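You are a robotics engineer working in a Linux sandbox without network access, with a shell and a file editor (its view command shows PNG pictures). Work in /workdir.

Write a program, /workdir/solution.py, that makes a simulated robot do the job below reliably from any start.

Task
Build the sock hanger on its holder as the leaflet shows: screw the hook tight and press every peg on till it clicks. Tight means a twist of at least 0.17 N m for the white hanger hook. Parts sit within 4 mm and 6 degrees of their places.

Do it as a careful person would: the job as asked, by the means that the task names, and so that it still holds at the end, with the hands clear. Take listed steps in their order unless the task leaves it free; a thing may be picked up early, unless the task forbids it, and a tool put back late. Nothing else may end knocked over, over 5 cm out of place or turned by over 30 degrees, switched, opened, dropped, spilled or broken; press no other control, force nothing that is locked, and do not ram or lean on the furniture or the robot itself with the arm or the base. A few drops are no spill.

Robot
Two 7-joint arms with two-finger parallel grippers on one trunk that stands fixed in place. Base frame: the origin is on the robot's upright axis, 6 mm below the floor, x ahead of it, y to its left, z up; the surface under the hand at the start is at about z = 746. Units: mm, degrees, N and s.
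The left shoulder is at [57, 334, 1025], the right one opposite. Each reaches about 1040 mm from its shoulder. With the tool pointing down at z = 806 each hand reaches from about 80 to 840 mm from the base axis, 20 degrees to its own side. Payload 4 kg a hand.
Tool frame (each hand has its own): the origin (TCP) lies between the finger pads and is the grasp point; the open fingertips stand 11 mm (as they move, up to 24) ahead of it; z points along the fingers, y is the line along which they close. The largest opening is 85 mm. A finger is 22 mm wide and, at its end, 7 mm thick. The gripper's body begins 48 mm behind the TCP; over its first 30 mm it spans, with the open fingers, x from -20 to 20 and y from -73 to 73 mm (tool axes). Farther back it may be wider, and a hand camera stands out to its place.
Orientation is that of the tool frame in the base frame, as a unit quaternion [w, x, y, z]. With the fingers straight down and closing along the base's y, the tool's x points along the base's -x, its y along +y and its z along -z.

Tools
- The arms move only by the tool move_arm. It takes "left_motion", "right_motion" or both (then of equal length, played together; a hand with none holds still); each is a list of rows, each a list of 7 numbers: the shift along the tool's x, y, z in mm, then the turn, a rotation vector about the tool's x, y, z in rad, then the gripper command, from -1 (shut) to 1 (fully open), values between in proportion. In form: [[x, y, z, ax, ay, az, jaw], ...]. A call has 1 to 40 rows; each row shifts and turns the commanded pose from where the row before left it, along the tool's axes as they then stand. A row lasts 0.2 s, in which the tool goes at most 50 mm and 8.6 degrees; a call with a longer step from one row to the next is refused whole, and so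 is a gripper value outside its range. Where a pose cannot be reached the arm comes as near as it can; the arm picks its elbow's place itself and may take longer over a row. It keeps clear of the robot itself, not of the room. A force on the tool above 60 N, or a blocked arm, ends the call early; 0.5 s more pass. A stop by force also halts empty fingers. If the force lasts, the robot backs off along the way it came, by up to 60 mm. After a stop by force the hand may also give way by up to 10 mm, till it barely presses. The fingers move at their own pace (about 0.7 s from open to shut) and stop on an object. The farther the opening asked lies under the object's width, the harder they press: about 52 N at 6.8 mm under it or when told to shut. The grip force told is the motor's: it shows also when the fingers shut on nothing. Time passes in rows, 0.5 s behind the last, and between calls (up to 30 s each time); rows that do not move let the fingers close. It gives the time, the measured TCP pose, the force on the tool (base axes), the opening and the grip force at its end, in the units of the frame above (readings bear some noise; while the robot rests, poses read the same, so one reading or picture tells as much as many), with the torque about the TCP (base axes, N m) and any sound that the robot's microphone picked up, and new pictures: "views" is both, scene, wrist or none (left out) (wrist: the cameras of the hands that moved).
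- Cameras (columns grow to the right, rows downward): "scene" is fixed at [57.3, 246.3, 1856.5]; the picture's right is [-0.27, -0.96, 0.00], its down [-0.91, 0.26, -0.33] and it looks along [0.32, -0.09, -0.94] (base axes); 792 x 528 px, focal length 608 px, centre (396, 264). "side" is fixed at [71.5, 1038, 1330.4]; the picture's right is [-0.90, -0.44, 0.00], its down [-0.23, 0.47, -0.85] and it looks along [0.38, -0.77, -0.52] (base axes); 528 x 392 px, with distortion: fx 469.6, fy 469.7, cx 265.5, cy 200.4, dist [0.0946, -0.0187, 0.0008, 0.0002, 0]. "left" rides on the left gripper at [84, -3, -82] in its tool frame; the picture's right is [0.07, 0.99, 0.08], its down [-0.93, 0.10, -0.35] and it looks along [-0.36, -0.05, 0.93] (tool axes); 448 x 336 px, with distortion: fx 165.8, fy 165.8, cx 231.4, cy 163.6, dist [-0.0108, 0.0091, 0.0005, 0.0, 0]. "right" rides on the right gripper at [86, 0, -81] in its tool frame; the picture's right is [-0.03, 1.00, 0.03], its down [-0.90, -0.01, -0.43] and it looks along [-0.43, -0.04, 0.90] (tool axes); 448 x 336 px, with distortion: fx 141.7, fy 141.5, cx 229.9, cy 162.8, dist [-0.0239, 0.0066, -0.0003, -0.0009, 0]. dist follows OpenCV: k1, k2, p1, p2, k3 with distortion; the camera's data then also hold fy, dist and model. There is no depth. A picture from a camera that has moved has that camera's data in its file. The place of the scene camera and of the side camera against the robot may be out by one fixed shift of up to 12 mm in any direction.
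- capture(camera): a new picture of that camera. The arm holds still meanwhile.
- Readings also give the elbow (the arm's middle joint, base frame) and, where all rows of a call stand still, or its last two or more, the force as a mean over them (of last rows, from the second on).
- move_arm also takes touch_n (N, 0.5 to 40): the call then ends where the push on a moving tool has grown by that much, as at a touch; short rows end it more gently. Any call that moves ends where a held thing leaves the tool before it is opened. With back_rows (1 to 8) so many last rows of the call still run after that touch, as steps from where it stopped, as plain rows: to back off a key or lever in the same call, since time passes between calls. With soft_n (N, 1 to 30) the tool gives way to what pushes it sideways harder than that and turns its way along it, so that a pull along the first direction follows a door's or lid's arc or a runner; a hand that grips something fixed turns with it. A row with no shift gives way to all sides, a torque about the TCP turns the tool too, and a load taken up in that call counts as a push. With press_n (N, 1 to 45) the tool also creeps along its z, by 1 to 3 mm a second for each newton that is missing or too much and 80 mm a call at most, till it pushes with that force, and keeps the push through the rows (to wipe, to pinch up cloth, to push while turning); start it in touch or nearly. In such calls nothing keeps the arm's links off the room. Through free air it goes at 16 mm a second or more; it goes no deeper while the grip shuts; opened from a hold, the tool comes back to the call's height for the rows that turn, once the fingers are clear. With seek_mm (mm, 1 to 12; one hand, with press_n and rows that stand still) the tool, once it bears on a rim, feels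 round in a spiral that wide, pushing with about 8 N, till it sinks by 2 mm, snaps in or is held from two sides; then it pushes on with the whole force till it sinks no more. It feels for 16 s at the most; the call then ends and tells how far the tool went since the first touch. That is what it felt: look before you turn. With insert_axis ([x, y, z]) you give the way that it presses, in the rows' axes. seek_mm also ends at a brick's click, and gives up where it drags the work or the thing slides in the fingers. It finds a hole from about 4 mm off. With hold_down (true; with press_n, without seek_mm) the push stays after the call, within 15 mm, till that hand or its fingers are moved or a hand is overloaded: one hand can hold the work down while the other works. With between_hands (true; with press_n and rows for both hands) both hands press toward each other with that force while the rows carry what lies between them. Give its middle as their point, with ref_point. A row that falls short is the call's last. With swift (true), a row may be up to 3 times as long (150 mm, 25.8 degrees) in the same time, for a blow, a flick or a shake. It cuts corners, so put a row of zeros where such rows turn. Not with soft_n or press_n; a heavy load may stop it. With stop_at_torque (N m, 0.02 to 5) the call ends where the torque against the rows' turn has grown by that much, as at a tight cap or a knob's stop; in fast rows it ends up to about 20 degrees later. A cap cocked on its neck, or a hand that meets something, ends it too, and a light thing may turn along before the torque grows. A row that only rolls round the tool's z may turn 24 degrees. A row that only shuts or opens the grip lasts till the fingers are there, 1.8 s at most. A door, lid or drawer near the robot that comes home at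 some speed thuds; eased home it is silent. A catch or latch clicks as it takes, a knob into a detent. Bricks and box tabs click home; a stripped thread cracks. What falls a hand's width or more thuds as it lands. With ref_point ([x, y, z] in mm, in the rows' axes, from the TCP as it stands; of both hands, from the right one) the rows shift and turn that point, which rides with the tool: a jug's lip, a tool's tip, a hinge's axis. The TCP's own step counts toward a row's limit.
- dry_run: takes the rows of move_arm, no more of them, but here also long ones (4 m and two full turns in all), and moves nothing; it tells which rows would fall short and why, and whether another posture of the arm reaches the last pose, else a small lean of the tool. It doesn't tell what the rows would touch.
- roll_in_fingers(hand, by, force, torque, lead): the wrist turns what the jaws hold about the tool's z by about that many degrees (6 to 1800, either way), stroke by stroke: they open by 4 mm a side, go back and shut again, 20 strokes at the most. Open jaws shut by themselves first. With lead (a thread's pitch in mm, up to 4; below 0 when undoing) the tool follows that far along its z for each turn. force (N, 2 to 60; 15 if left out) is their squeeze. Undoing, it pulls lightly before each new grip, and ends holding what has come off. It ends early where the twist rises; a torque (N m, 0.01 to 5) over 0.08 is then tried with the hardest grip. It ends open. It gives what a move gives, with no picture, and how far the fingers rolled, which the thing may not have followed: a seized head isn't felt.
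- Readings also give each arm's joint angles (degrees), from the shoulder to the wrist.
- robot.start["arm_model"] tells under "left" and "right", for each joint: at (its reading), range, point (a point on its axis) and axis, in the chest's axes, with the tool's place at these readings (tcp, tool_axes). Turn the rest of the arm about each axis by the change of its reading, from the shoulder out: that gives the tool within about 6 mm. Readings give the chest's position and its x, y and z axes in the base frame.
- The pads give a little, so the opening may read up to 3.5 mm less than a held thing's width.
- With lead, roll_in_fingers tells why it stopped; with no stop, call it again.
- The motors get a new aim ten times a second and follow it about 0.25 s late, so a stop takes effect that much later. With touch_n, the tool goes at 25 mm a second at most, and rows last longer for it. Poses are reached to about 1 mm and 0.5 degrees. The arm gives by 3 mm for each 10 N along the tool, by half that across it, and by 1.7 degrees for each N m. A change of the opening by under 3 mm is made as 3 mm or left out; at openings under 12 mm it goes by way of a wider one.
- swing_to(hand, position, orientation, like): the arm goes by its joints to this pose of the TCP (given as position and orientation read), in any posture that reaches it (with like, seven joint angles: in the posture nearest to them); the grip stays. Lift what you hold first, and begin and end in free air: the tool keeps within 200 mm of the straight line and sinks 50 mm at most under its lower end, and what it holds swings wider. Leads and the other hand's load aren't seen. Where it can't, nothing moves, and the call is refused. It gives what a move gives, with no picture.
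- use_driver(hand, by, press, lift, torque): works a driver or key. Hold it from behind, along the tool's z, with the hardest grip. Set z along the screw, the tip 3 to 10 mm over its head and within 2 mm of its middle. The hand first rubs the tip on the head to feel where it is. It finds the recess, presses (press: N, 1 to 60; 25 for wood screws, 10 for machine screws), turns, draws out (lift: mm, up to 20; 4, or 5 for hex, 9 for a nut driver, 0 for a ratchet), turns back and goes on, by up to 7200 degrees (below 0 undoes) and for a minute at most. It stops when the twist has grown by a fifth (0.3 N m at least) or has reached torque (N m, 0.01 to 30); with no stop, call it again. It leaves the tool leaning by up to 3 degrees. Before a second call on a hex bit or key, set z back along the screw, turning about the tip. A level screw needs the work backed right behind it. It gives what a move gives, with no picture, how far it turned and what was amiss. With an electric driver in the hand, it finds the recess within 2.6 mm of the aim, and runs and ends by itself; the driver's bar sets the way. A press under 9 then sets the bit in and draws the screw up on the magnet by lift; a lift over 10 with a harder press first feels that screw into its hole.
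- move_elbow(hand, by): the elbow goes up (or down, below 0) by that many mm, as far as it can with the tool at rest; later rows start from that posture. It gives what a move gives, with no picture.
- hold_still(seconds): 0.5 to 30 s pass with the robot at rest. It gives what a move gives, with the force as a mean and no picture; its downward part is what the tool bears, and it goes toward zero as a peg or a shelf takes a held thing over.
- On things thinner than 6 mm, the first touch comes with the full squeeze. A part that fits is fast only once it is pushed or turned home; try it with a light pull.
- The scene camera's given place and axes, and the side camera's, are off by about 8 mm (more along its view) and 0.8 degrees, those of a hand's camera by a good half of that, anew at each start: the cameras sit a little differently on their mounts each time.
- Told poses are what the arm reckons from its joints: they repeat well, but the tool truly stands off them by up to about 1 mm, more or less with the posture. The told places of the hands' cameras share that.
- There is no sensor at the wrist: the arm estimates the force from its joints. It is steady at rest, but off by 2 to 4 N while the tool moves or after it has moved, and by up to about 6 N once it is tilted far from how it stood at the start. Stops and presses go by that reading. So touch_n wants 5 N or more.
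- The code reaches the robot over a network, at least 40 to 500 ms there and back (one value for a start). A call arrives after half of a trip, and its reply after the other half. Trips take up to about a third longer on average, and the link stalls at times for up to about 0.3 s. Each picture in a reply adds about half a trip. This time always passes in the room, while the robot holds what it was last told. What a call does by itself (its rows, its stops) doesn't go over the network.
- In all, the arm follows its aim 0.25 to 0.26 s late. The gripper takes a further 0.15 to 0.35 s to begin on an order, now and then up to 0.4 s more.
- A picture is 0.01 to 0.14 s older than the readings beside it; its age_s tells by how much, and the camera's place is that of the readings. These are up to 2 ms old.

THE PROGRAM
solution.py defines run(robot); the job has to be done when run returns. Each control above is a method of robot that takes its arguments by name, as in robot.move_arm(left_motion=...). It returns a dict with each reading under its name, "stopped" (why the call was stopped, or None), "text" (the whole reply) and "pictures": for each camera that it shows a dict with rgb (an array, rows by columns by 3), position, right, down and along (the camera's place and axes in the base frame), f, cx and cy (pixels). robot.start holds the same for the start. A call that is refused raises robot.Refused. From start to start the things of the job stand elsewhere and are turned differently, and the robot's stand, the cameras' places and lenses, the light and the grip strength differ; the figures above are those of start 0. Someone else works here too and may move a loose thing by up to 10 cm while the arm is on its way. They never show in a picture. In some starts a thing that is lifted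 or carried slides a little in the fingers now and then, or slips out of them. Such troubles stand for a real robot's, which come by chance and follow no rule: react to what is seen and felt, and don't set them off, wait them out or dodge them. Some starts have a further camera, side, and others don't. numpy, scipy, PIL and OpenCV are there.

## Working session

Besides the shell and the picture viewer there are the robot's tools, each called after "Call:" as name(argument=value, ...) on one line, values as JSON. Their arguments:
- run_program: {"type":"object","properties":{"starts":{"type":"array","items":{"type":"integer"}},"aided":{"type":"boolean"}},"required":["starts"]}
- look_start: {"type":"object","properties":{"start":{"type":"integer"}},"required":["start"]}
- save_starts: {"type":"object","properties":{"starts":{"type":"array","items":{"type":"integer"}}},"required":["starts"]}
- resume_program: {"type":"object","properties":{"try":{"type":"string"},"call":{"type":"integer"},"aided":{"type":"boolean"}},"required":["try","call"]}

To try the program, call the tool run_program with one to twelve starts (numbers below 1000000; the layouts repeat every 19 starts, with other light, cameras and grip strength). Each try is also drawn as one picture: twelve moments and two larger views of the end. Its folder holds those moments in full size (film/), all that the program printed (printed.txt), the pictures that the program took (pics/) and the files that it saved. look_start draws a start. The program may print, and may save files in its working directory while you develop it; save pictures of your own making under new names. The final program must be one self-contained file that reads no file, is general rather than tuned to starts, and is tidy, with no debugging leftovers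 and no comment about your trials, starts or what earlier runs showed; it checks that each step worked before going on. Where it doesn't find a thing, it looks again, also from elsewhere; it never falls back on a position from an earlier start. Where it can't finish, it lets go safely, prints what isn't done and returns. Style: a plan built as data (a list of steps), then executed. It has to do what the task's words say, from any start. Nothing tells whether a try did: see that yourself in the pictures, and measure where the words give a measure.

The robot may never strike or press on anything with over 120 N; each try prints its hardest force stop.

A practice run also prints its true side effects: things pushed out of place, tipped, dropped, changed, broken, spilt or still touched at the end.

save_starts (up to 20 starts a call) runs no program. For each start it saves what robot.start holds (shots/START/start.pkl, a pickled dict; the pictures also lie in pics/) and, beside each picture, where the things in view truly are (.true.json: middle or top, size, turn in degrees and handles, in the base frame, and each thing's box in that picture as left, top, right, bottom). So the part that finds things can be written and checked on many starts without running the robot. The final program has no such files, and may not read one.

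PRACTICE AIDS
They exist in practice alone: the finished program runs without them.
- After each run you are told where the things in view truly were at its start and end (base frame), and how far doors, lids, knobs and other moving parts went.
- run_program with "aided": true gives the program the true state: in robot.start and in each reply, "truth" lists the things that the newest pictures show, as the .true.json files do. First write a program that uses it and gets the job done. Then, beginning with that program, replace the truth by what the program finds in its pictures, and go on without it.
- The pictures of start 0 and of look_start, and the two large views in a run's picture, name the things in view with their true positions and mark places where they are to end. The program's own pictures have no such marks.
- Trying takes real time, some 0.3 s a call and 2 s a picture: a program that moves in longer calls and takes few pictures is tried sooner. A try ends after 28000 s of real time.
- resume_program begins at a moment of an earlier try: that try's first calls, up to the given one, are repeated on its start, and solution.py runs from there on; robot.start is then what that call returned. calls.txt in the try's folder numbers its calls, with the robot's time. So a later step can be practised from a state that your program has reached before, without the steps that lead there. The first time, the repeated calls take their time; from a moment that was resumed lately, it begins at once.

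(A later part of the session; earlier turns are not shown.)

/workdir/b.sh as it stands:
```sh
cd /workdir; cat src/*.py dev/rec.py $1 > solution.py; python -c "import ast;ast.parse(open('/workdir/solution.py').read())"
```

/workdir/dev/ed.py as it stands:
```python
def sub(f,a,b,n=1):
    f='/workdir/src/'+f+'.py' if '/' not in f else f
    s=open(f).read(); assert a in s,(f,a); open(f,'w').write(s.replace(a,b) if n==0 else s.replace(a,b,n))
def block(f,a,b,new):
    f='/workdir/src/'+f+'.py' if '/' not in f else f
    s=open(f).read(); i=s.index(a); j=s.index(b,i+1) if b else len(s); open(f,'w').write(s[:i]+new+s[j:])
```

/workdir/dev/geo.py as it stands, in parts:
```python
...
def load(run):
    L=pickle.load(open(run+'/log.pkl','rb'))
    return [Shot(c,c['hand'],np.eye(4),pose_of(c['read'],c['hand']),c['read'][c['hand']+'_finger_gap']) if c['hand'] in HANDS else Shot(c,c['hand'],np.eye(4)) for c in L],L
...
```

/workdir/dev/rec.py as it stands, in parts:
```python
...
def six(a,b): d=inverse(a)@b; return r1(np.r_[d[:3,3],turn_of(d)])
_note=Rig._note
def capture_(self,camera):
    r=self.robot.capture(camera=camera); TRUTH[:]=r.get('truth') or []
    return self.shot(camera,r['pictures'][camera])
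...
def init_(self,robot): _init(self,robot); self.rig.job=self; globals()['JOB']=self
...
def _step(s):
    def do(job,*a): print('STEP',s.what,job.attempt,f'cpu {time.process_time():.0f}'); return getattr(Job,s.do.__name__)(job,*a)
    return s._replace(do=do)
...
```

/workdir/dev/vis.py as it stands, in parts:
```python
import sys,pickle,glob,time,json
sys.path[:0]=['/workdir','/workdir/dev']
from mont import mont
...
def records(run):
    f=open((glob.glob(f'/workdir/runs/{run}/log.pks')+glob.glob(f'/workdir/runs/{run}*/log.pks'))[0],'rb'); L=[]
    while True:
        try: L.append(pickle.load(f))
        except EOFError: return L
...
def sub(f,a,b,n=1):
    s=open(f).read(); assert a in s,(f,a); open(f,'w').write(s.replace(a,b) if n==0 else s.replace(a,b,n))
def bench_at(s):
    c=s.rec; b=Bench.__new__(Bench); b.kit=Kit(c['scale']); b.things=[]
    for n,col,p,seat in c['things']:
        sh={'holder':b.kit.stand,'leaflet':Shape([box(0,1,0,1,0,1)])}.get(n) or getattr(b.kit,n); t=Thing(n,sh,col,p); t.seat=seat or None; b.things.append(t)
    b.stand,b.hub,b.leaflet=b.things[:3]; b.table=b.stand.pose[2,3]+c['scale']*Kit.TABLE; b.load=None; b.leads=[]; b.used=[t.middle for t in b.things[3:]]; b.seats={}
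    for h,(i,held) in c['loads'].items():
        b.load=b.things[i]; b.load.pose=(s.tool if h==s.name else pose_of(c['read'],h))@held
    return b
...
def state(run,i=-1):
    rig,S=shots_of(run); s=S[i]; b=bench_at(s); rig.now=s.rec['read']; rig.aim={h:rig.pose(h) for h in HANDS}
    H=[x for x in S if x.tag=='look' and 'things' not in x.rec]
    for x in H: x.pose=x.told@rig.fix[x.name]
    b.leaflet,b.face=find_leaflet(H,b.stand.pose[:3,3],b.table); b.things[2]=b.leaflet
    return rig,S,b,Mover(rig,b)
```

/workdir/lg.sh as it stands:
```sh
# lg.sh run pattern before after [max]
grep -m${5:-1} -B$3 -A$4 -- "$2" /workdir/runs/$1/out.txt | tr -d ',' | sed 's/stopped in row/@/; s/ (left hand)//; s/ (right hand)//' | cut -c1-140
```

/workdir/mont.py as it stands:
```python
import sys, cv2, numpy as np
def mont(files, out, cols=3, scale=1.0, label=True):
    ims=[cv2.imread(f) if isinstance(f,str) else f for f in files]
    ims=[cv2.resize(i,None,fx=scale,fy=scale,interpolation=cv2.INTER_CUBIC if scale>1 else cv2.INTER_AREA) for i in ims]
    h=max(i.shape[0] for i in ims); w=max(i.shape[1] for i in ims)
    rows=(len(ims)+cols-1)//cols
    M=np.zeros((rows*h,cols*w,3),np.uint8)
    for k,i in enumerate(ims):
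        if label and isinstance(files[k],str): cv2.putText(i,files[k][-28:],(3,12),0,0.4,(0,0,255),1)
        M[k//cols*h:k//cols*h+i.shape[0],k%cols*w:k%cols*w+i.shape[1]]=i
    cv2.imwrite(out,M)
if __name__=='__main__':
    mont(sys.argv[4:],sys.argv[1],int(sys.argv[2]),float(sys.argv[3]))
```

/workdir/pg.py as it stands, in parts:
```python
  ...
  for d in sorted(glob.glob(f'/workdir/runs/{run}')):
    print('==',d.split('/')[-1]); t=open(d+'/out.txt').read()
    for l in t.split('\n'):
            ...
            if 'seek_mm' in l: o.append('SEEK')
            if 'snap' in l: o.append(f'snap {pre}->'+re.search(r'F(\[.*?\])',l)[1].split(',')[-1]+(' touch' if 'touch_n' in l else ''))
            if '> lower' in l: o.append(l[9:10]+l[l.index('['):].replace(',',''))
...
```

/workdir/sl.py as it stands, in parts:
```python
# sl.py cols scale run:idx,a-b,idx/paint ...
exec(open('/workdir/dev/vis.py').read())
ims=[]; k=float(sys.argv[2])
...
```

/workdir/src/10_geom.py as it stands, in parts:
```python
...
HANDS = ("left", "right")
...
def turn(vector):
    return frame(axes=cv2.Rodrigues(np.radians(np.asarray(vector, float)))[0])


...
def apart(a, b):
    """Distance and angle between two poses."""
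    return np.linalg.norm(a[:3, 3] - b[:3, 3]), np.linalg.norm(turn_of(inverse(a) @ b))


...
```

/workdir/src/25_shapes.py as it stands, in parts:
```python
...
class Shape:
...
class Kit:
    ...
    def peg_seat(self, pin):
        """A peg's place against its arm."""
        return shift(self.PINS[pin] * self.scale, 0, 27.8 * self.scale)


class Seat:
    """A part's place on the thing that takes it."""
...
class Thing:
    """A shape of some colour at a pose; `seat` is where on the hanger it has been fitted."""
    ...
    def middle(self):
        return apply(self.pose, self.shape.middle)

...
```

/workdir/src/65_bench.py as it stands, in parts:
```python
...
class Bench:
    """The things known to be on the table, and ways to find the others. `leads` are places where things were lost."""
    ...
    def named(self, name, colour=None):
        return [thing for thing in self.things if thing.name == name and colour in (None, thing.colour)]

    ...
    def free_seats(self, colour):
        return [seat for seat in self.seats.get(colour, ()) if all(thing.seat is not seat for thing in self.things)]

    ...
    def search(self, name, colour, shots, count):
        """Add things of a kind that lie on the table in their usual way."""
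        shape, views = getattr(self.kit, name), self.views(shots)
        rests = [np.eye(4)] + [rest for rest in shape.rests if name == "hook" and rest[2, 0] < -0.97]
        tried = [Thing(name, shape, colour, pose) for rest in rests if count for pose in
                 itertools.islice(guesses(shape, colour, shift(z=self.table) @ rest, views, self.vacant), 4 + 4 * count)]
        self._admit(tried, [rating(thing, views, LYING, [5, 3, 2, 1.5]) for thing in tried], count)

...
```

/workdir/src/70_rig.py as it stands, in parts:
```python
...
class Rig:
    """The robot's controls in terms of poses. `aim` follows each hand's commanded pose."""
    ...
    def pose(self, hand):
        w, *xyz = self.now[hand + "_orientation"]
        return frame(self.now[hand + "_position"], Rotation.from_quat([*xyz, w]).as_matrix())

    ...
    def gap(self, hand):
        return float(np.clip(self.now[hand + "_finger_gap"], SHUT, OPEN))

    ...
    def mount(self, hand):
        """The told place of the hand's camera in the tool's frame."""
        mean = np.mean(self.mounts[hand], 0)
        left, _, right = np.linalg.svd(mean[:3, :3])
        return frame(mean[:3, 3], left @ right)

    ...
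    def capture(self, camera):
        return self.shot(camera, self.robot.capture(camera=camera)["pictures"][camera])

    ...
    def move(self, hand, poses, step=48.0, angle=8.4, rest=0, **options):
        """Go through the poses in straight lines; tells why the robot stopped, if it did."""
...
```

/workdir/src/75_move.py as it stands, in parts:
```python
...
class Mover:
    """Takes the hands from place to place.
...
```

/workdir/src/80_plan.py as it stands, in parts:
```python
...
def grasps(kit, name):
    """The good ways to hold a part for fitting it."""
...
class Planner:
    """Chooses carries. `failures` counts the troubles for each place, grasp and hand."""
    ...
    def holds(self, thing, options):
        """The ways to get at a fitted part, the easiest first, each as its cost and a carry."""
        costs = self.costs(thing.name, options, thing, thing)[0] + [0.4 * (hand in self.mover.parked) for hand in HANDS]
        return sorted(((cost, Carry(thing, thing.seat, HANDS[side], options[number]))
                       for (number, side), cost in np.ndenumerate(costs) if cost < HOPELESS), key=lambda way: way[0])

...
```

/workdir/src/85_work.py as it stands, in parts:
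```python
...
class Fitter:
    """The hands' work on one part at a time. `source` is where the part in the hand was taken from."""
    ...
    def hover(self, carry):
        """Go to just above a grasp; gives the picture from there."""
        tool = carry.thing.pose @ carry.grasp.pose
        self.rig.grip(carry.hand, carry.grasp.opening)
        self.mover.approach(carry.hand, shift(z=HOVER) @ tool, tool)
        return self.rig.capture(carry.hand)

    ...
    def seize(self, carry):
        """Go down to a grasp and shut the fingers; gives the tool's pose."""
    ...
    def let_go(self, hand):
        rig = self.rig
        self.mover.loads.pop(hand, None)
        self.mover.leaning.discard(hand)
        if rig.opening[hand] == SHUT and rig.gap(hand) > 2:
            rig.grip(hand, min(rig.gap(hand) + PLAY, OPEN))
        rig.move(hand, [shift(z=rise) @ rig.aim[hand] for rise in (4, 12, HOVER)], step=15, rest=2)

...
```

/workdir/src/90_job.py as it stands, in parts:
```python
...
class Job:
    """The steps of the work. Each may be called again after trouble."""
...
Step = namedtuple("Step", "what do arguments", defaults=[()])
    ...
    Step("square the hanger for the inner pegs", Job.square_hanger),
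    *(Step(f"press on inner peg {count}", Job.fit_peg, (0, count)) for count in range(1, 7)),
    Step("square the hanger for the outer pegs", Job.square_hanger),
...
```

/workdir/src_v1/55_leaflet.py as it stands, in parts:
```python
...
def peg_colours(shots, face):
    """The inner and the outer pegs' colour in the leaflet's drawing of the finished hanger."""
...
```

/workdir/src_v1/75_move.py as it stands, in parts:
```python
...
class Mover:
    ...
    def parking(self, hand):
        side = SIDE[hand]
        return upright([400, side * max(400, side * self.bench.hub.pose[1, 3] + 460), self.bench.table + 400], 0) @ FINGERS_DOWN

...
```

View /workdir/tmp/a.png

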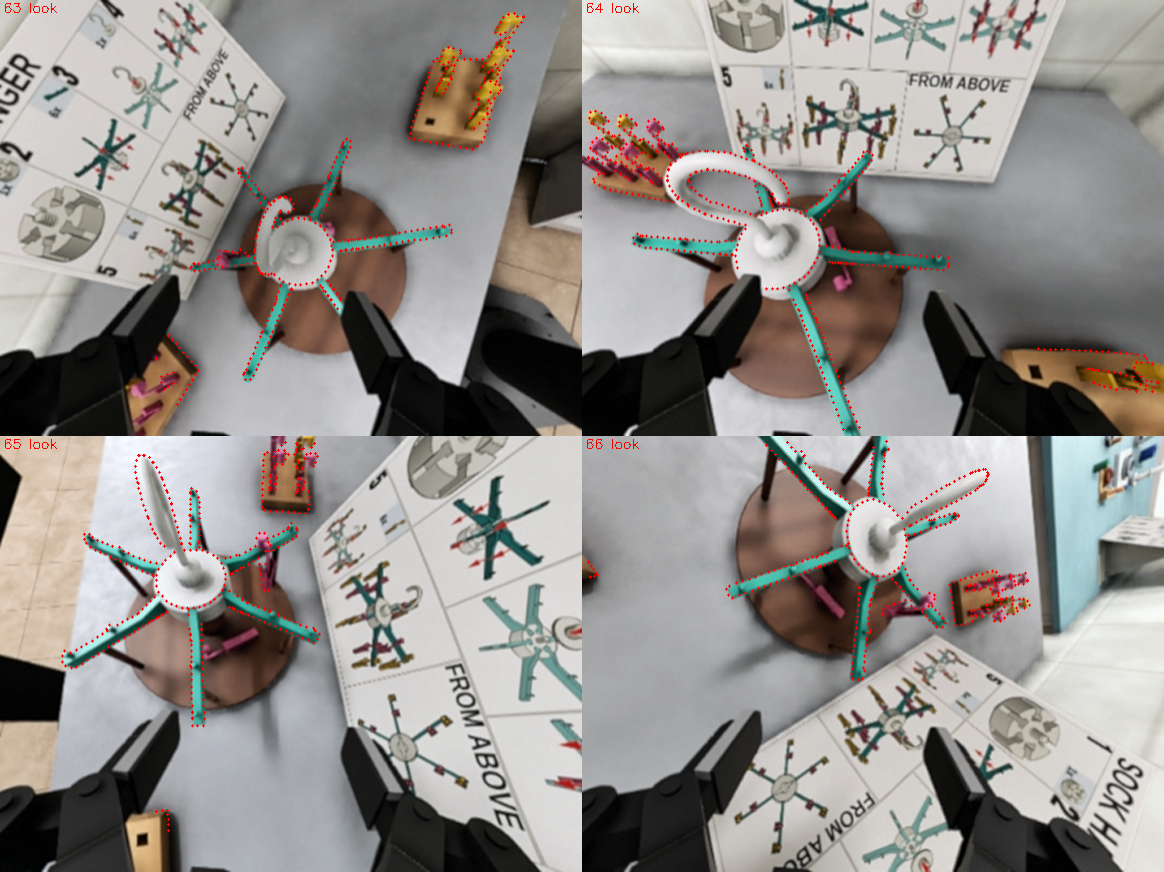

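```bash
cd /workdir && sed -n 403,407p runs/021_start20/calls.txt; cat > solution.py <<'E'
import numpy as np
from scipy.spatial.transform import Rotation as Ro
def run(robot):
    L=dict(robot.start); h='right'
    def R(): q=L[h+'_orientation']; return Ro.from_quat([*q[1:],q[0]]).as_matrix()
    def tell(r):
        p=np.array(L[h+'_position']); c=[t for t in r['truth'] if 'peg' in t['name']]
        t=min(c,key=lambda t:np.linalg.norm(t['centre']-p)); print(L['clock'],p,np.round(t['centre']-p,1),t['yaw'],t.get('tilt'),L[h+'_finger_gap'],L[h+'_ft_force'])
    tell(robot.capture(camera=h))
    for d in [(-2.4,-4.3,-10),(0,0,-22),(0,0,-22),(0,0,-22),(0,0,0),(2.4,4.3,-10),(0,0,0)]:
        r=robot.move_arm(right_motion=[[*(R().T@d)/2,0,0,0,-1]]*2,views='wrist'); L.update(r); tell(r)
E
```

```text
403 982.7 s swing_to
404 984.8 s move_arm
405 985.5 s move_arm
406 988.1 s move_arm
407 990.2 s move_arm
```

Call:
resume_program(try="021_start20", call=403, aided=true)

```text
start 20: the program ran to its end; ended at 991 s after 8 calls; force stops 0; side effects: the hand isn't clear of hanger arm0; picture: runs/022_start20/film.png
truly, at the start (base frame, mm): teal hanger arm middle [552.0, 155.0, 761.0], turned 10.0 degrees; teal hanger arm middle [485.0, 270.0, 761.0], turned 25.0 degrees; teal hanger arm middle [709.0, 191.0, 761.0], turned -4.0 degrees; teal hanger arm middle [469.0, -156.0, 761.0], turned -52.0 degrees; teal hanger arm middle [434.0, 351.0, 761.0], turned 96.0 degrees; teal hanger arm middle [502.0, 502.0, 761.0], turned 145.0 degrees; white hanger hook middle [703.0, -226.0, 781.0], turned -95.0 degrees; pink sock peg middle [756.0, 352.0, 797.0], turned -97.0 degrees; pink sock peg middle [794.0, 244.0, 797.0], turned -97.0 degrees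; pink sock peg middle [750.0, 301.0, 797.0], turned -97.0 degrees; pink sock peg middle [536.0, -371.0, 797.0], turned -90.0 degrees; pink sock peg middle [743.0, 250.0, 797.0], turned -97.0 degrees; pink sock peg middle [534.0, -269.0, 797.0], turned -90.0 degrees; yellow sock peg middle [483.0, -270.0, 797.0], turned -89.0 degrees; yellow sock peg middle [807.0, 345.0, 797.0], turned -96.0 degrees; yellow sock peg middle [484.0, -322.0, 797.0], turned -89.0 degrees
truly, at the end (base frame, mm): teal hanger arm middle [685.0, -48.0, 851.0], turned -31.0 degrees; teal hanger arm middle [613.0, 76.0, 851.0], turned 90.0 degrees; teal hanger arm middle [685.0, 36.0, 851.0], turned 31.0 degrees; teal hanger arm middle [614.0, -89.0, 851.0], turned -90.0 degrees; teal hanger arm middle [543.0, 36.0, 851.0], turned 149.0 degrees; teal hanger arm middle [543.0, -49.0, 851.0], turned -149.0 degrees; white hanger hook middle [614.0, -6.0, 916.0], turned 101.0 degrees; pink sock peg middle [756.0, 352.0, 797.0], turned -97.0 degrees; pink sock peg middle [794.0, 244.0, 797.0], turned -97.0 degrees; pink sock peg middle [750.0, 301.0, 797.0], turned -97.0 degrees; pink sock peg middle [697.0, 37.0, 825.0], turned 30.0 degrees; pink sock peg middle [743.0, 250.0, 797.0], turned -97.0 degrees; pink sock peg middle [623.0, -76.0, 773.0], turned -32.0 degrees; yellow sock peg middle [482.0, -270.0, 797.0], turned -88.0 degrees; yellow sock peg middle [807.0, 345.0, 797.0], turned -96.0 degrees; yellow sock peg middle [483.0, -322.0, 797.0], turned -88.0 degrees
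982.7 [689.2 -52.4 977.6] [  1.8  -4.6 -52.6] -29.0 1 19.5 [0.5, -0.6, -0.7]
984.1 [687.2 -57.7 967.7] [  1.8  -4.3 -52.7] -29.0 1 19.5 [0.7, -0.8, -1.9]
985.3 [687.1 -57.6 945.4] [  1.9  -4.4 -53.4] -29.0 1 19.5 [-2.5, 0.0, -1.5]
986.7 [687.  -57.6 923.5] [  2.   -4.4 -53.5] -29.0 1 19.5 [-1.8, 0.1, 0.2]
987.9 [687.5 -57.3 901.1] [-11.5   8.3 -72.1] -60.0 21 18.9 [-0.3, -1.2, -1.1]
988.5 [687.5 -57.3 901.8] [  9.5  94.3 -76.8] 30.0 0 0.0 [-0.3, -1.3, -1.4]
989.7 [690.1 -53.1 891.7] [  6.9  90.1 -66.7] 30.0 0 0.0 [-0.2, -1.9, -1.5]
991.1 [690.1 -53.2 891.7] [  6.9  90.2 -66.7] 30.0 0 0.0 [-0.1, -2.0, -1.4]
```

```bash
cd /workdir; sh lg.sh 021_start28 "Could not fit arm 6" 9 1 2| cut -c1-130; echo; sh lg.sh 021_start28 "Could not square" 14 16;  echo; sh lg.sh 021_start22 "Could not square" 14 1
```

```text
 > lower True [0.5 -0.1 -0.7 -0.2 -0.0 -0.2]
  342 move l [461 -79 858] err [0.0 -0.1 -0.1] 0.0 F[1.1 3.3 0.3] Tz -0.09 gap 24.4 
  344 move l [461 -79 903] err [-0.3 0.6 -0.4] 0.0 F[-0.1 -0.6 -0.4] Tz -0.01 gap 24.4 
  pic 43 place
 > check true[1.0 0.0 -1.0] -0 t0 [-0.1 0.2 0.1 -0.3 0.1 -0.1] q0.97
STEP fit arm 6 0 cpu 51
 > choose right at [249.3 351.8 746.8] to [406.6 -29.9 831.0] hub tilt 0 w 8
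  345 move r [ 400 -503 1146] err [0.4 0.8 0.1] 0.1 F[2.2 -1.3 -1.8] Tz 0.07 gap 24.4 
  345-353 swing l [ 400  418 1146] by 141 dq 4 err 0.3 gap 24.4 [-15 5 0 83 0 92 15] 
Could not fit arm 6 yet: no free way for the right hand
STEP fit arm 6 1 cpu 51
 > choose right at [249.3 351.8 746.8] to [406.6 -29.9 831.0] hub tilt 0 w 8
  355 move r [ 400 -502 1146] err [0.3 0.6 0.1] 0.1 F[0.9 -3.7 -0.2] Tz 0.09 gap 24.4 
Could not fit arm 6 yet: no free way for the right hand
STEP fit arm 6 2 cpu 52

  877 move l [334  -6 906] err [-0.5 -0.1 -0.4] 0.4 F[0.7 0.8 -1.7] Tz -0.15 gap 25.2 
  879 move l [334  -6 906] err [-0.5 0.0 -0.5] 0.3 F[0.8 0.8 -1.7] Tz -0.15 gap 85.0 
  880 move l [334  -6 976] err [0.1 -0.7 -0.3] 0.2 F[0.8 0.1 -1.8] Tz -0.12 gap 85.0 
  880-883 swing l [ 393  -53 1038] by 45 dq 1 err 0.8 gap 85.0 [49 28 0 71 0 81 -61] 
  pic 59 look
  883-890 swing l [ 409  -34 1038] by 123 dq 2 err 0.3 gap 85.0 [46 27 0 72 0 81 61] 
  pic 60 look
 > sight skew -1.4 true[0.6 -0.9 -1.0] -0 t0 [0.5 0.6 -0.3] q0.96
 > sight skew -1.5 true[-0.0 -0.7 -1.0] 0 t0 [-0.4 1.2 -0.5] q0.94
 > sight skew -0.0 true[0.1 0.5 -1.0] 0 t0 [0.1 -0.1 -0.0] q0.85
 > sight skew -1.5 true[1.0 -0.6 -1.0] -0 t0 [1.0 0.0 -0.4] q0.87
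 > sight skew -0.2 true[0.6 -0.2 -1.0] 0 t0 [-0.3 0.1 -0.1] q0.84
 > sight skew -0.5 true[0.1 0.4 -1.0] 0 t0 [0.3 0.6 0.3] q0.92
  893 move l [ 410  -34 1038] err [-0.1 0.0 0.0] 0.0 F[-1.2 2.1 -0.7] Tz -0.03 gap 23.5 
Could not square the hanger for the inner pegs yet: no free way for the left hand
  895 move l [ 409  -34 1083] err [-0.2 0.2 0.5] 0.0 F[0.7 0.7 -0.2] Tz -0.12 gap 23.5 
STEP square the hanger for the inner pegs 1 cpu 61
  897 move l [ 409  -34 1083] err [-0.0 0.1 0.2] 0.0 F[0.6 0.8 -0.3] Tz -0.12 gap 85.0 
  897-905 swing l [ 395  -57 1038] by 137 dq 1 err 0.4 gap 85.0 [49 28 0 70 0 81 -76] 
  pic 61 look
  905-912 swing l [ 405  -34 1038] by 122 dq 3 err 0.4 gap 85.0 [46 27 0 72 0 80 46] 
  pic 62 look
 > sight skew -1.3 true[0.5 -1.0 -1.0] -0 t0 [0.7 0.6 -0.4] q0.95
 > sight skew -1.6 true[-0.3 -0.4 -1.0] -0 t0 [-0.1 0.8 -0.5] q0.86
 > sight skew -0.1 true[0.0 0.6 -1.0] 0 t0 [-0.0 -0.2 -0.1] q0.81
 > sight skew -1.5 true[0.8 -0.7 -1.0] -0 t0 [0.9 -0.2 -0.4] q0.91
 > sight skew -0.2 true[0.7 -0.0 -1.0] 0 t0 [-0.1 -0.1 -0.1] q0.89
 > sight skew -0.4 true[0.3 -0.0 -1.0] 0 t0 [0.5 0.2 0.3] q0.75
  915 move l [ 406  -34 1038] err [0.0 -0.1 0.0] 0.0 F[-0.6 2.2 0.9] Tz -0.04 gap 24.4 
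  915-919 swing l [ 470  -14 1011] by 79 dq 4 err 0.4 gap 24.4 [28 42 0 56 -20 96 124] 
  921 move l [470 -14 906] err [0.0 0.2 -0.5] 0.4 F[0.8 1.2 1.2] Tz 0.0 gap 24.4 

  708-716 swing l [ 409  146 1033] by 124 dq 2 err 0.4 gap 85.0 [28 13 0 94 0 73 62] 
  pic 46 look
 > sight skew -2.2 true[-0.3 -1.2 -0.2] 0 t0 [-0.1 -0.1 -2.2] q0.93
 > sight skew -2.4 true[-0.3 -0.3 -0.2] 0 t0 [0.6 0.1 -2.1] q0.97
 > sight skew -2.4 true[0.1 0.7 -0.2] 0 t0 [0.6 0.8 -2.0] q0.90
 > sight skew -2.0 true[0.4 -0.2 -0.2] -0 t0 [-0.3 0.4 -2.0] q0.95
 > sight skew -2.1 true[0.1 -0.7 -0.2] 0 t0 [-0.3 -0.0 -2.1] q0.98
 > sight skew -2.2 true[0.6 0.7 -0.2] 0 t0 [-0.1 0.7 -2.0] q0.96
  719 move l [ 409  146 1032] err [0.0 0.0 0.0] 0.0 F[-0.2 0.5 0.0] Tz 0.01 gap 23.6 
  719-731 swing l [ 345  166 1004] by 230 dq 1 err 0.4 gap 23.6 [85 8 63 110 -8 66 -168] 
  732 move l [344 167 899] err [-0.6 0.5 -0.4] 0.3 F[1.1 0.7 1.2] Tz -0.1 gap 23.6 
  pic 47 hover
 > sight skew -2.4 true[0.2 -0.4 -0.2] 0 t0 [0.8 -0.4 0.3] q1.00
  736 move l [345 167 854] err [0.4 -0.5 3.7] 0.8 F[0.6 0.2 0.7] Tz -0.09 gap 23.6 touch_n=9 @ 11: the force on 
Could not square the hanger for the inner pegs yet: the left hand was stopped: @ 11: the force on the tool changed by as much as was asked; 
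  738 move l [345 167 903] err [0.2 0.8 0.6] 0.0 F[0.6 0.7 -0.7] Tz 0.21 gap 23.6 
```

```bash
cd /workdir && cat > sm.py <<'E'
# sm.py runglob : compact per-step summary
import sys,re,glob
pat=sys.argv[2] if len(sys.argv)>2 else ''
for d in sorted(glob.glob(f'/workdir/runs/{sys.argv[1]}')):
    print('==',d.split('/')[-1]); t=open(d+'/out.txt').read()
    for b in t.split('STEP ')[1:]:
        h=b.split('\n')[0].split(' cpu')[0]
        if not re.search(pat,h): continue
        ts=re.findall(r'^  (\d+)',b,re.M); o=[h.replace('press on ','').replace(' peg','').replace(' the','')[:22],f'{int(ts[-1])-int(ts[0])}s' if ts else '']; pre=None
        for l in b.split('\n'):
            if '> choose' in l and 'tilt' in l: o.append(l.split()[2][0]+l.split('tilt ')[1].replace(' w ','w')+'SPOT'*('holder' in l))
            if '> pokes' in l: o.append('POKE '+','.join(p.split(' at ')[0].split()[-1][0]+p.split('tilt ')[-1].split()[0] for p in l.split('|')))
            if '> sight skew' in l: o.append(l.split()[3])
            if 'square' in h and l.endswith('hover'): o.append('|GRIP')
            if 'square' in h and l.endswith('look') and o[-1]!='|': o.append('|')
            elif 'square' not in h and l.endswith('look'): o.append('L')
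            if 'seek_mm' in l: o.append('SEEK')
            if '> twist' in l and int(l.split()[2])<30: o.append('/'.join(l.split()[2:4]))
            if 'snap' in l: o.append(f'snap'+('@touch' if 'touch_n' in l else pre))
            if '> press' in l and 'False' in l: o.append('upto'+pre)
            if '> lower' in l and '[' in l:
                v=eval(l[l.index('['):]); o.append(l[9:10]+f'{v[2]}'+(str(v).replace(',','') if max(map(abs,v[:2]+v[3:]))>1.5 else ''))
            if l.startswith('Could'): o.append('!!'+l.split('yet:')[1][:60])
            if m:=re.search(r'F(\[.*?\])',l): pre=str([round(x) for x in eval(m[1])]).replace(',','')
        print(*o)
E
python sm.py '021_start2[28]' 'screw|square|peg'
```

```text
== 021_start22
screw hook tight 0 339s 0/0.29
square hanger for inne 36s | -2.2 -2.4 -2.4 -2.0 -2.1 -2.2 |GRIP -2.4 !! the left hand was stopped: stopped in row 11 (left hand): t
square hanger for inne 143s | -2.2 -2.4 -2.3 -2.1 -2.2 -2.3 |GRIP -1.9 | -1.1 0.4 -2.0 -2.1 -1.8 -2.1 |GRIP -2.1 | -1.0 0.5 -1.8 -2.1 -1.8 -0.1 |GRIP -1.8 | -1.0 0.6 -1.5 0.1 -1.3 0.0 |GRIP -1.6
inner 1 0 26s r0w19 -0.1 T0.6 snap[0 -2 9] 0.1
inner 2 0 25s r0w19 0.1 snap@touch T-0.3 0.3
inner 3 0 49s l0w19 -0.3 snap@touch T-0.3 0.0
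inner 4 0 45s l0w19 -1.6 T0.4 snap[1 0 7] -0.2
inner 5 0 28s l0w19 -1.5 snap@touch T0.6 -1.7
inner 6 0 29s l0w19 -0.1 SEEK snap[0 -1 -1] T-0.7 0.1
square hanger for oute 44s | -1.5 0.1 -0.1 0.5 -0.2 0.2 |GRIP -1.7 | 0.1 0.1 -0.0 0.4 -0.1 0.3
outer 1 0 35s l12w19 0.2 SEEK snap[1 0 -1] T0.1 0.3
outer 2 0 26s l0w19 -0.1 snap@touch T-0.0 -0.4
outer 3 0 33s l0w19 0.1 SEEK snap[0 0 -1] T0.2 0.1
outer 4 0 31s l12w19 0.4 SEEK snap[1 0 1] T-0.1[0.6 3.0 -0.1 0.3 0.2 -0.4] 1.6
outer 5 0 24s l0w19 0.4 snap@touch T0.6 0.3
outer 6 0 30s l0w19 -0.2 T0.7 snap[1 0 8] -0.3
leave hanger square on 34s | -0.7 -0.1 -0.0 1.4 -0.6 0.3 |GRIP 1.6 | -0.5 -0.2 -0.2 -0.1 -0.5 0.2
== 021_start28
screw hook tight 0 337s 11/0.14 0/0.19 0/0.21 0/0.32 0/0.32
square hanger for inne 120s | -1.8 -1.9 -1.9 -1.8 -1.9 -2.0 |GRIP -1.7 | -1.4 -1.6 -1.8 -1.5 -1.8 -0.5 |GRIP -1.8 | -1.4 -1.6 -1.8 -1.6 -0.2 -0.5 |GRIP -1.8 | -1.4 -1.5 -0.0 -1.5 -0.2 -0.5 !! no free way for the left hand
square hanger for inne 86s | -1.3 -1.6 -0.1 -1.5 -0.2 -0.4 |GRIP -1.6 | -1.4 -0.1 -0.1 -1.5 -0.2 -0.3 |GRIP -1.4 | -1.3 -0.1 -0.1 0.4 -0.3 -0.4
inner 1 0 40s l12w20 -1.6 T0.7 snap[0 1 33] 0.1
inner 2 0 36s l12w20 -0.3 T1.6 snap[-2 2 22] -0.0
inner 3 0 41s l0w20 -0.1 T1.1 snap[-2 3 20] 0.0
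inner 4 0 49s r0w20 -0.1 T0.4 snap[1 -1 30] -0.1
inner 5 0 32s r0w20 -0.1 T0.8 snap[1 -1 10] -0.3
inner 6 0 37s r0w20 0.1 T0.8 snap[0 -2 21] 0.1
square hanger for oute 12s | -0.0 0.1 0.3 -0.0 -0.3 -0.1
outer 1 0 95s r24w20 0.1 T0.7 upto[2 1 15] 0.3 POKE l0,r0 -0.0 upto[0 2 7] 0.3 snap[0 -2 25]
outer 2 0 97s r0w20 0.5 T0.8 upto[2 -2 13] 0.3 POKE r0,l0 0.2 upto[0 -1 9] 0.3 snap[-1 2 15]
outer 3 0 86s r0w20 -0.2 SEEK T0.3 upto[-2 -2 14] -0.2 POKE l0,r0 -0.3 upto[0 1 9] -0.1 snap[2 -1 27]
outer 4 0 90s r0w20 -0.3 T0.7 upto[1 -1 14] -0.5 POKE r0,l0 -0.6 upto[-1 -2 8] -0.8 snap[0 2 20]
outer 5 0 98s r0w20 -0.8 SEEK T0.7[-2.1 -3.0 0.7 0.1 -1.5 0.3] upto[5 0 14] -0.9 POKE r0,l0 -1.5 upto[0 -2 10] -1.0 snap[0 1 21]
outer 6 0 86s r0w20 -0.5 T0.3 upto[2 -3 14] 0.3 POKE l0,r0 -1.4 upto[0 3 8] 0.3 snap[-1 -3 22]
leave hanger square on 46s | -0.8 -1.2 -0.8 0.0 -1.8 -1.0 |GRIP -1.8 | -0.7 -1.1 -0.8 0.0 -0.1 -1.1
```

```bash
cd /workdir && for r in 021_start22 021_start28; do grep -B5 -A1 "seek_mm" runs/$r/out.txt | grep -v "pic " | tr -d ',' | sed 's/stopped in row/@/; s/ (left hand)//; s/ (right hand)//; s/Tz.*gap/gap/' | cut -c1-110; done
```

```text
  1092 move l [325 178 877] err [-0.1 0.1 0.4] 0.3 F[0.5 0.7 0.0] gap 18.8 
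 > sight_load true[0.3 -0.1 1.4] -0 t0 [-0.5 0.5 -0.0 -0.0 0.8 -0.0] q0.66
 > sight skew -0.1 true[0.5 0.1 -0.2] -0 t0 [0.9 -0.4 -0.4] q0.96
  1095 move l [325 179 858] err [0.5 -0.5 10.8] 0.2 F[-0.4 -0.7 -0.7] gap 18.8 touch_n=6 @ 7: the force on t
  1097 move l [326 178 869] err [-0.3 0.2 -6.6] 0.3 F[0.8 0.0 1.2] gap 18.8 press_n=10 seek_mm=4 @ 5: it sank 
 > lower True [-0.3 0.2 -0.7 0.2 -0.4 0.0]
--
  1185 move l [289 198 877] err [0.3 -0.1 0.5] 0.2 F[1.0 0.2 0.3] gap 18.8 
 > sight_load true[-44.1 0.6 -12.9] -0 t0 [0.0 0.3 -0.0 -0.0 1.6 -0.1] q0.82
 > sight skew 0.2 true[0.1 -0.5 -0.2] -0 t0 [0.1 -0.4 -0.1] q0.96
  1187 move l [289 198 858] err [0.1 -0.1 11.3] 0.1 F[0.8 0.3 -1.0] gap 18.8 touch_n=6 @ 6: the force on t
  1189 move l [289 198 870] err [-0.1 -0.5 -6.2] 0.3 F[0.9 0.2 1.3] gap 18.8 press_n=10 seek_mm=4 @ 5: it sank
 > lower True [-0.2 0.6 0.1 0.1 -0.1 -0.1]
--
  1250 move l [286  65 877] err [0.2 0.2 0.3] 0.2 F[-0.4 -0.2 0.3] gap 18.8 
 > sight_load true[-0.0 0.1 -0.3] -0 t1 [0.5 0.1 0.0 -0.0 1.3 0.0] q0.72
 > sight skew 0.1 true[-0.4 0.7 -0.2] -0 t0 [0.3 0.3 0.2] q0.98
  1252 move l [286  65 858] err [0.3 -0.4 11.6] 0.2 F[0.5 -0.2 -0.7] gap 18.8 touch_n=6 @ 7: the force on t
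  1254 move l [286  64 870] err [0.2 0.7 -6.4] 0.1 F[0.6 0.2 2.2] gap 18.8 press_n=10 seek_mm=4 @ 5: it sank a
 > lower True [-0.6 -0.0 0.2 -0.2 -0.1 0.0]
--
  1278 move l [516  66 877] err [-0.5 -0.2 -0.0] 0.2 F[1.9 -0.3 0.8] gap 18.8 
 > sight_load true[-43.4 1.1 -12.9] -0 t0 [0.3 -0.1 0.0 0.0 0.5 0.0] q0.51
 > sight skew 0.4 true[0.3 -0.1 -0.2] -0 t0 [0.1 0.2 -0.1] q0.97
  1281 move l [516  66 858] err [0.6 -0.1 11.4] 0.3 F[1.3 0.0 0.9] gap 18.8 touch_n=6 @ 8: the force on t
  1288 move l [516  66 869] err [1.4 2.5 -6.5] 0.7 F[-0.7 0.0 2.1] gap 18.8 press_n=10 seek_mm=4 @ 5: it sank 
 > lower True [0.6 3.0 -0.1 0.3 0.2 -0.4]
  1499 move r [ 280 -117  881] err [0.1 0.5 -0.4] 0.3 F[0.4 -0.7 0.0] gap 20.4 
 > sight_load true[-44.6 -0.3 -14.4] -1 t0 [-0.5 -0.2 -0.0 -0.1 1.0 0.0] q0.98
 > sight skew -0.2 true[0.2 0.6 -1.0] 0 t0 [-0.1 0.1 -0.1] q0.91
  1501 move r [ 280 -116  862] err [0.1 -0.0 11.5] 0.1 F[0.7 -0.9 -1.9] gap 20.4 touch_n=6 @ 7: the force on 
  1504 move r [ 280 -116  874] err [0.2 -1.1 -6.2] 0.5 F[-0.8 -1.1 0.6] gap 20.4 press_n=10 seek_mm=4 @ 5: it 
 > lower True [0.3 1.1 0.3 -0.1 0.4 -0.1]
--
  1674 move r [533  20 883] err [0.6 0.5 0.2] 0.4 F[1.1 -3.0 -1.6] gap 20.4 
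 > sight_load true[-48.5 -2.2 -13.9] 0 t0 [0.3 -0.3 0.0 -0.1 1.2 0.0] q0.76
 > sight skew -0.8 true[-0.8 0.1 -1.0] -0 t0 [-0.0 -0.3 -0.4] q0.80
  1677 move r [533  18 864] err [0.1 0.1 11.0] 0.1 F[0.2 -1.9 -0.7] gap 20.4 touch_n=6 @ 8: the force on 
  1685 move r [533  19 875] err [-0.7 -3.9 -5.3] 1.5 F[2.5 1.0 -1.3] gap 20.4 press_n=10 seek_mm=4 @ 5: it san
 > lower True [-2.1 -3.0 0.7 0.1 -1.5 0.3]
```

```bash
cd /workdir && sh lg.sh 021_start28 "STEP press on outer peg 5" 0 90 | tail -72 | sed 's/Tz.*gap/gap/' | grep -v "swing\|pic " | cut -c1-100 | head -52; for r in runs/01[567]*; do echo -n "$(grep -c seek_mm $r/out.txt)/$(grep -c 'heard: snap' $r/out.txt) "; done
```

```text
  1685 move r [533  19 875] err [-0.7 -3.9 -5.3] 1.5 F[2.5 1.0 -1.3] gap 20.4 press_n=10 seek_mm=4 @
 > lower True [-2.1 -3.0 0.7 0.1 -1.5 0.3]
  1686 move r [532  17 870] err [0.1 -0.1 -0.0] 0.3 F[5.2 -0.5 0.1] gap 20.4 touch_n=10 
  1687 move r [532  16 868] err [-0.2 0.1 1.8] 0.1 F[5.0 0.6 1.9] gap 20.4 
  1688 move r [532  17 867] err [0.2 -0.3 1.8] 0.0 F[4.0 -0.1 5.0] gap 20.4 
  1689 move r [532  17 867] err [0.7 0.2 1.7] 0.1 F[4.2 -1.0 7.8] gap 20.4 
  1690 move r [532  17 867] err [0.3 0.6 1.9] 0.3 F[4.0 -0.4 10.6] gap 20.4 
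  1691 move r [532  17 867] err [0.5 0.3 1.9] 0.0 F[3.8 -0.6 11.8] gap 20.4 
  1692 move r [532  17 867] err [0.5 0.3 1.9] 0.2 F[4.7 0.2 13.5] gap 20.4 
 > press 16.0 False [1.9 1.2 11.0]
  1693 move r [534  18 880] err [-1.9 -1.4 -10.4] 0.6 F[5.1 0.7 2.0] gap 20.4 
  1694 move r [532  17 869] err [-0.2 -0.2 -1.0] 0.0 F[2.7 -1.4 -3.0] gap 36.1 
  1696 move r [532  17 914] err [-0.2 -0.3 -0.7] 0.1 F[1.7 0.4 -0.8] gap 36.1 
 > sight skew -0.9 true[-0.9 0.1 -1.0] -0 t1 [0.0 0.1 -1.0] q0.96
 > check true[-46.9 -0.5 -0.3] -0 t1 [0.0 0.1 -1.0] q0.96 [-0.1 0.8 -0.2 -0.5 -0.2 -0.1] q0.30
 > pokes right at [278.7 -114.2 814.3] to [281.5 -119.1 858.8] arm tilt 0 w 0 | left at [534.8 16.3 
  1701 move r [532  17 914] err [-0.3 -0.2 -0.7] 0.0 F[1.6 0.4 -0.8] gap 0.0 
  1703 move r [ 532   17 1018] err [-0.4 0.1 1.1] 0.1 F[2.6 -2.4 -2.2] gap 0.0 
  1711 move r [ 282 -119  928] err [-0.6 0.3 0.5] 0.3 F[2.3 0.3 -2.1] gap 0.0 
 > sight skew -1.5 true[0.4 0.3 -1.0] -1 t2 [0.2 0.1 -0.8] q0.96
 > check true[-45.1 0.6 -0.3] -1 t2 [0.2 0.1 -0.8] q0.96
  1713 move r [ 281 -117  895] err [0.2 0.2 0.1] 0.3 F[2.6 -0.7 -1.0] gap 0.0 
  1716 move r [ 281 -117  876] err [-0.1 0.4 6.1] 0.3 F[0.9 -1.6 1.7] gap 0.0 touch_n=6 @ 9: the for
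  1716 move r [ 281 -117  880] err [0.3 0.3 1.9] 0.2 F[1.2 -1.4 5.3] gap 0.0 
  1717 move r [ 281 -116  880] err [0.2 0.5 1.7] 0.0 F[-0.1 -2.4 10.2] gap 0.0 
 > press 10.0 False [0.6 0.8 3.6]
  1718 move l [ 400  418 1147] err [0.0 -0.2 -0.1] 0.0 F[0.0 0.9 -0.5] gap 0.0 
 > sight skew -1.0 true[-0.1 -0.3 -1.0] 0 t2 [0.2 0.3 -0.3] q1.00
 > check true[-46.6 0.5 -0.3] 0 t2 [0.2 0.3 -0.3] q1.00 [0.3 -0.6 0.3 0.6 0.3 -0.1] q0.75
  1726 move l [532  21 895] err [0.3 0.1 -0.1] 0.3 F[-0.4 0.9 1.3] gap 0.0 
  1729 move l [532  21 876] err [0.4 -0.2 7.4] 0.4 F[0.2 1.0 0.4] gap 0.0 touch_n=6 @ 10: the force 
  1730 move l [533  21 881] err [-0.3 0.3 1.9] 0.2 F[0.2 0.4 2.3] gap 0.0 
  1731 move l [533  21 881] err [0.5 -0.4 1.8] 0.1 F[-0.6 1.0 5.1] gap 0.0 
  1732 move l [533  21 881] err [0.4 -0.1 1.8] 0.1 F[-0.1 1.2 7.8] gap 0.0 
  1732 move l [533  21 881] err [0.4 -0.0 1.6] 0.3 F[0.3 1.2 9.9] gap 0.0 
  1733 move l [533  21 880] err [0.4 -0.3 1.8] 0.0 F[-0.1 1.4 13.0] gap 0.0 
  1734 move l [533  21 880] err [0.6 -0.4 1.8] 0.2 F[-0.4 1.7 14.3] gap 0.0 
  1735 move l [533  21 880] err [0.4 -0.6 1.9] 0.1 F[-0.1 1.8 17.1] gap 0.0 
  1736 move l [533  21 880] err [0.3 -0.7 1.6] 0.4 F[-0.6 2.0 20.2] gap 0.0 
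  1737 move l [533  21 880] err [0.4 -0.3 1.8] 0.2 F[0.4 1.4 21.2] gap 0.0 
  1738 move l [533  21 879] err [-0.2 -0.2 1.3] 0.2 F[-0.3 0.9 25.1] gap 0.0  heard: snap
 > press 48.0 True [2.8 -2.7 17.3]
  1739 move l [536  18 897] err [-3.4 2.4 -15.2] 0.9 F[0.6 0.5 3.5] gap 0.0 
  1742 move l [532  20 927] err [0.0 -0.4 -2.3] 0.3 F[0.5 1.5 -1.2] gap 0.0 
  1742 move r [ 282 -115  885] err [-0.1 0.3 -0.0] 0.0 F[0.8 -2.7 -0.5] gap 0.0 
  1744 move r [ 282 -115  930] err [-0.1 0.1 0.5] 0.1 F[2.2 -1.5 -1.1] gap 0.0 
STEP press on outer peg 6 0 cpu 97
 > choose right at [529.4 -273.0 783.8] to [406.8 -191.7 858.8] arm tilt 0 w 20
  1746 move r [ 282 -115  930] err [-0.1 0.1 0.2] 0.2 F[2.1 -1.5 -1.1] gap 36.1 
 > confirm true[0.1 -0.1 0.3] 1 t0 [0.8 -0.1 -0.1 -1.0 -0.1 -2.5] q0.83
  1758 move r [ 532 -273  838] err [0.2 0.3 0.0] 0.3 F[3.3 -2.2 -1.7] gap 36.1 touch_n=9 
  1760 move r [ 532 -273  838] err [0.0 0.0 0.2] 0.1 F[3.2 -2.1 -1.5] gap 20.4 
1/0 2/0 1/0 2/0 1/0 1/0 3/7 1/5 4/0 0/0 1/0 5/7 0/0 1/12 
```

```bash
cd /workdir && grep -n "STEP press on outer\|> choose\|> pokes" runs/021_start28/out.txt | tail -18 | grep choose | cut -c1-110; cat > tmp/n1.py <<'E'
exec(open('dev/vis.py').read())
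L=records(sys.argv[1]); p=np.array(eval(sys.argv[2])); last=None
for i,c in enumerate(L):
    T=[t for t in c['truth'] if 'peg' in t['name'] and np.linalg.norm(t['centre'][:2]-p)<12]
    if T and (o:=(T[0]['centre'],T[0]['yaw'],T[0].get('tilt')))!=last: print(i,c['tag'],c['read']['clock'],*o); last=o
E
python tmp/n1.py 021_start28 413,96; python tmp/n1.py 021_start28 401,-193
```

```text
761: > choose right at [257.9, -311.4, 783.7] to [530.6, -120.1, 858.8] arm tilt 24 w 20
827: > choose right at [539.0, -347.9, 783.8] to [282.8, 23.0, 858.8] arm tilt 0 w 20
890: > choose right at [604.7, -263.5, 783.4] to [282.7, -120.2, 858.8] arm tilt 0 w 20
953: > choose right at [496.7, -315.3, 784.0] to [407.3, 94.6, 858.8] arm tilt 0 w 20
1017: > choose right at [572.0, -305.0, 783.6] to [531.2, 22.8, 858.8] arm tilt 0 w 20
1087: > choose right at [529.4, -273.0, 783.8] to [406.8, -191.7, 858.8] arm tilt 0 w 20
105 sight_load 1589.9 [414.0, 95.0, 828.0] 91.0 1
106 place 1602.1 [412.0, 96.0, 815.0] 93.0 4
108 hover 1627.0 [412.0, 96.0, 815.0] 93.0 3
109 hover 1655.8 [416.0, 96.0, 814.0] 94.0 2
111 place 1696.4 [415.0, 95.0, 814.0] 94.0 1
113 hover 1724.4 [415.0, 95.0, 813.0] 94.0 3
114 hover 1755.1 [415.0, 95.0, 814.0] 94.0 2
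118 hover 1814.8 [417.0, 95.0, 813.0] 93.0 1
119 look 1846.0 [416.0, 95.0, 814.0] 93.0 1
122 look 1880.3 [413.0, 96.0, 814.0] 95.0 2
115 sight_load 1768.0 [401.0, -193.0, 828.0] -88.0 1
116 place 1779.1 [404.0, -192.0, 815.0] -87.0 3
118 hover 1814.8 [404.0, -193.0, 815.0] -88.0 3
119 look 1846.0 [401.0, -193.0, 814.0] -89.0 1
```

```bash
cd /workdir && cat > dev/res.py <<'E'
# res.py run 'step text' [extra.py] : builds solution.py that resumes at the beginning of that step; prints the call number
exec(open('/workdir/dev/vis.py').read())
import re,base64,os
run,what=sys.argv[1:3]; txt=open(f'/workdir/runs/{run}/out.txt').read(); head=txt[:txt.index('STEP '+what)]
npic=len(re.findall(r'^  pic ',head,re.M)); t=int(re.findall(r'^  (?:\d+-)?(\d+) ',head,re.M)[-1])
calls=[l.split() for l in open(f'/workdir/runs/{run}/calls.txt')]
n=[int(c[0]) for c in calls if c[3]!='capture' and abs(float(c[1])-t)<=.51][0]
m=re.search(r'call (\d+)',txt[len(head):].split('\n')[0])
if m: n=int(m[1])
elif n<len(calls) and calls[n][3]=='capture': n+=1
rig,S,b,mv=state(run,min(npic,len(records(run))-1))
st=dict(scale=b.kit.scale,things=[(t.name,t.colour,t.pose,bool(t.seat)) for t in b.things],leaf=b.leaflet.shape.solids,face=b.face,fix=rig.fix,mounts={h:[rig.mount(h)] for h in HANDS},
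  colours=peg_colours([s for s in S if s.tag=='look' and 'things' not in s.rec],b.face),used=[t.middle for t in bench_at([s for s in S if 'things' in s.rec][0]).things[3:]])
stub=f'''
import base64
ST=pickle.loads(base64.b64decode({base64.b64encode(pickle.dumps(st))!r}))
def init2(self,robot):
    init_(self,robot); rig=self.rig; rig.fix=ST['fix']; rig.mounts=ST['mounts']; self.colours=ST['colours']
    rig.opening={{h:rig.gap(h) for h in HANDS}}
    globals()['find_leaflet']=lambda *a:(Thing('leaflet',Shape(ST['leaf'],1,10),'white',ST['things'][2][2]),ST['face'])
    b=self.bench=Bench(ST['things'][0][2],ST['scale'],[]); b.used=ST['used']
    for kind in ('rack','arm','hook','peg'):
        if kind=='peg' and all(a.seat for a in b.named('arm')):
            for pin,c in enumerate(self.colours): b.seats[c]=[Seat(a,b.kit.peg_seat(pin)) for a in b.named('arm')]
        for n,c,p,s in ST['things'][3:]:
            if n==kind:
                t=Thing(n,getattr(b.kit,n),c,p); b.things.append(t)
                if s: t.seat=min(b.free_seats(c),key=lambda s:sum(apart(s.pose,p))); t.seat.clicked=n=='peg'
    m=self.mover=Mover(rig,b); self.planner,self.fitter=Planner(m),Fitter(m)
    m.parked={{h for h in HANDS if apart(rig.pose(h),m.parking[h][0])[0]<30}}
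Job.__init__=init2
PLAN=PLAN[[s.what for s in PLAN].index({what!r}):]
'''
open('/workdir/tmp/stub.py','w').write(stub+(open(sys.argv[3]).read() if len(sys.argv)>3 else ''))
os.system('sh /workdir/b.sh tmp/stub.py'); print('call',n,calls[n-1])
E
python - <<'E'
import sys; sys.path.insert(0,'/workdir/dev')
from ed import *
f='/workdir/dev/rec.py'
sub(f,"_note=Rig._note\n","_note=Rig._note; NC=[0]\ndef note_(self,r): NC[0]+=1; _note(self,r)\nRig._note=note_\n")
sub(f,"    r=self.robot.capture(","    NC[0]+=1; r=self.robot.capture(")
sub(f,"f'cpu {time.process_time():.0f}'","f'cpu {time.process_time():.0f} call {NC[0]}'")
E
cat > tmp/x1.py <<'E'
def exper(job):
    rig,b,f=job.rig,job.bench,job.fitter
    peg=min(b.named('peg'),key=lambda p:np.linalg.norm(p.middle[:2]-[413,96]))
    def tell(h):
        rig.capture(h); t=min([t for t in TRUTH if 'peg' in t['name']],key=lambda t:np.linalg.norm(t['centre']-peg.middle))
        a=min([t for t in TRUTH if 'arm' in t['name']],key=lambda t:np.linalg.norm(t['centre']-peg.middle))
        print('The',t['centre'],t['yaw'],t.get('tilt'),'arm',a['centre'],a['yaw'],a.get('tilt'),rig.now[h+'_ft_torque'],rig.gap(h))
    c=[c for _,c in job.planner.holds(peg,grasps(b.kit,'peg')) if c.grasp.width>15][0]; h=c.hand
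    f.hover(c); tell(h); tool=f.seize(c); tell(h)
    for a in (-3,-6,-10):
        rig.move(h,[peg.pose@turn(a*Z)@c.grasp.pose],angle=1.5,rest=2); tell(h)
    f.let_go(h); tell(h)
PLAN=[Step('x',exper)]
E
OMP_NUM_THREADS=1 python dev/res.py 021_start28 'take the hands away' tmp/x1.py; python - <<'E'
import pickle
f=open('/workdir/runs/021_start28/log.pks','rb')
for i in range(110): c=pickle.load(f)
print(c['truth'][-1], c['truth'][0])
E
```

```text
call 869 ['869', '1887.9', 's', 'capture']
{'name': 'yellow sock peg', 'centre': [416.0, 96.0, 814.0], 'size': [22.0, 24.0, 89.0], 'yaw': 94.0, 'tilt': 2, 'foot_top_z': [769.0, 859.0]} {'name': 'teal hanger arm', 'centre': [480.0, -93.0, 841.0], 'size': [135.0, 15.0, 23.0], 'yaw': -31.0, 'tilt': 2, 'foot_top_z': [829.0, 853.0]}
```

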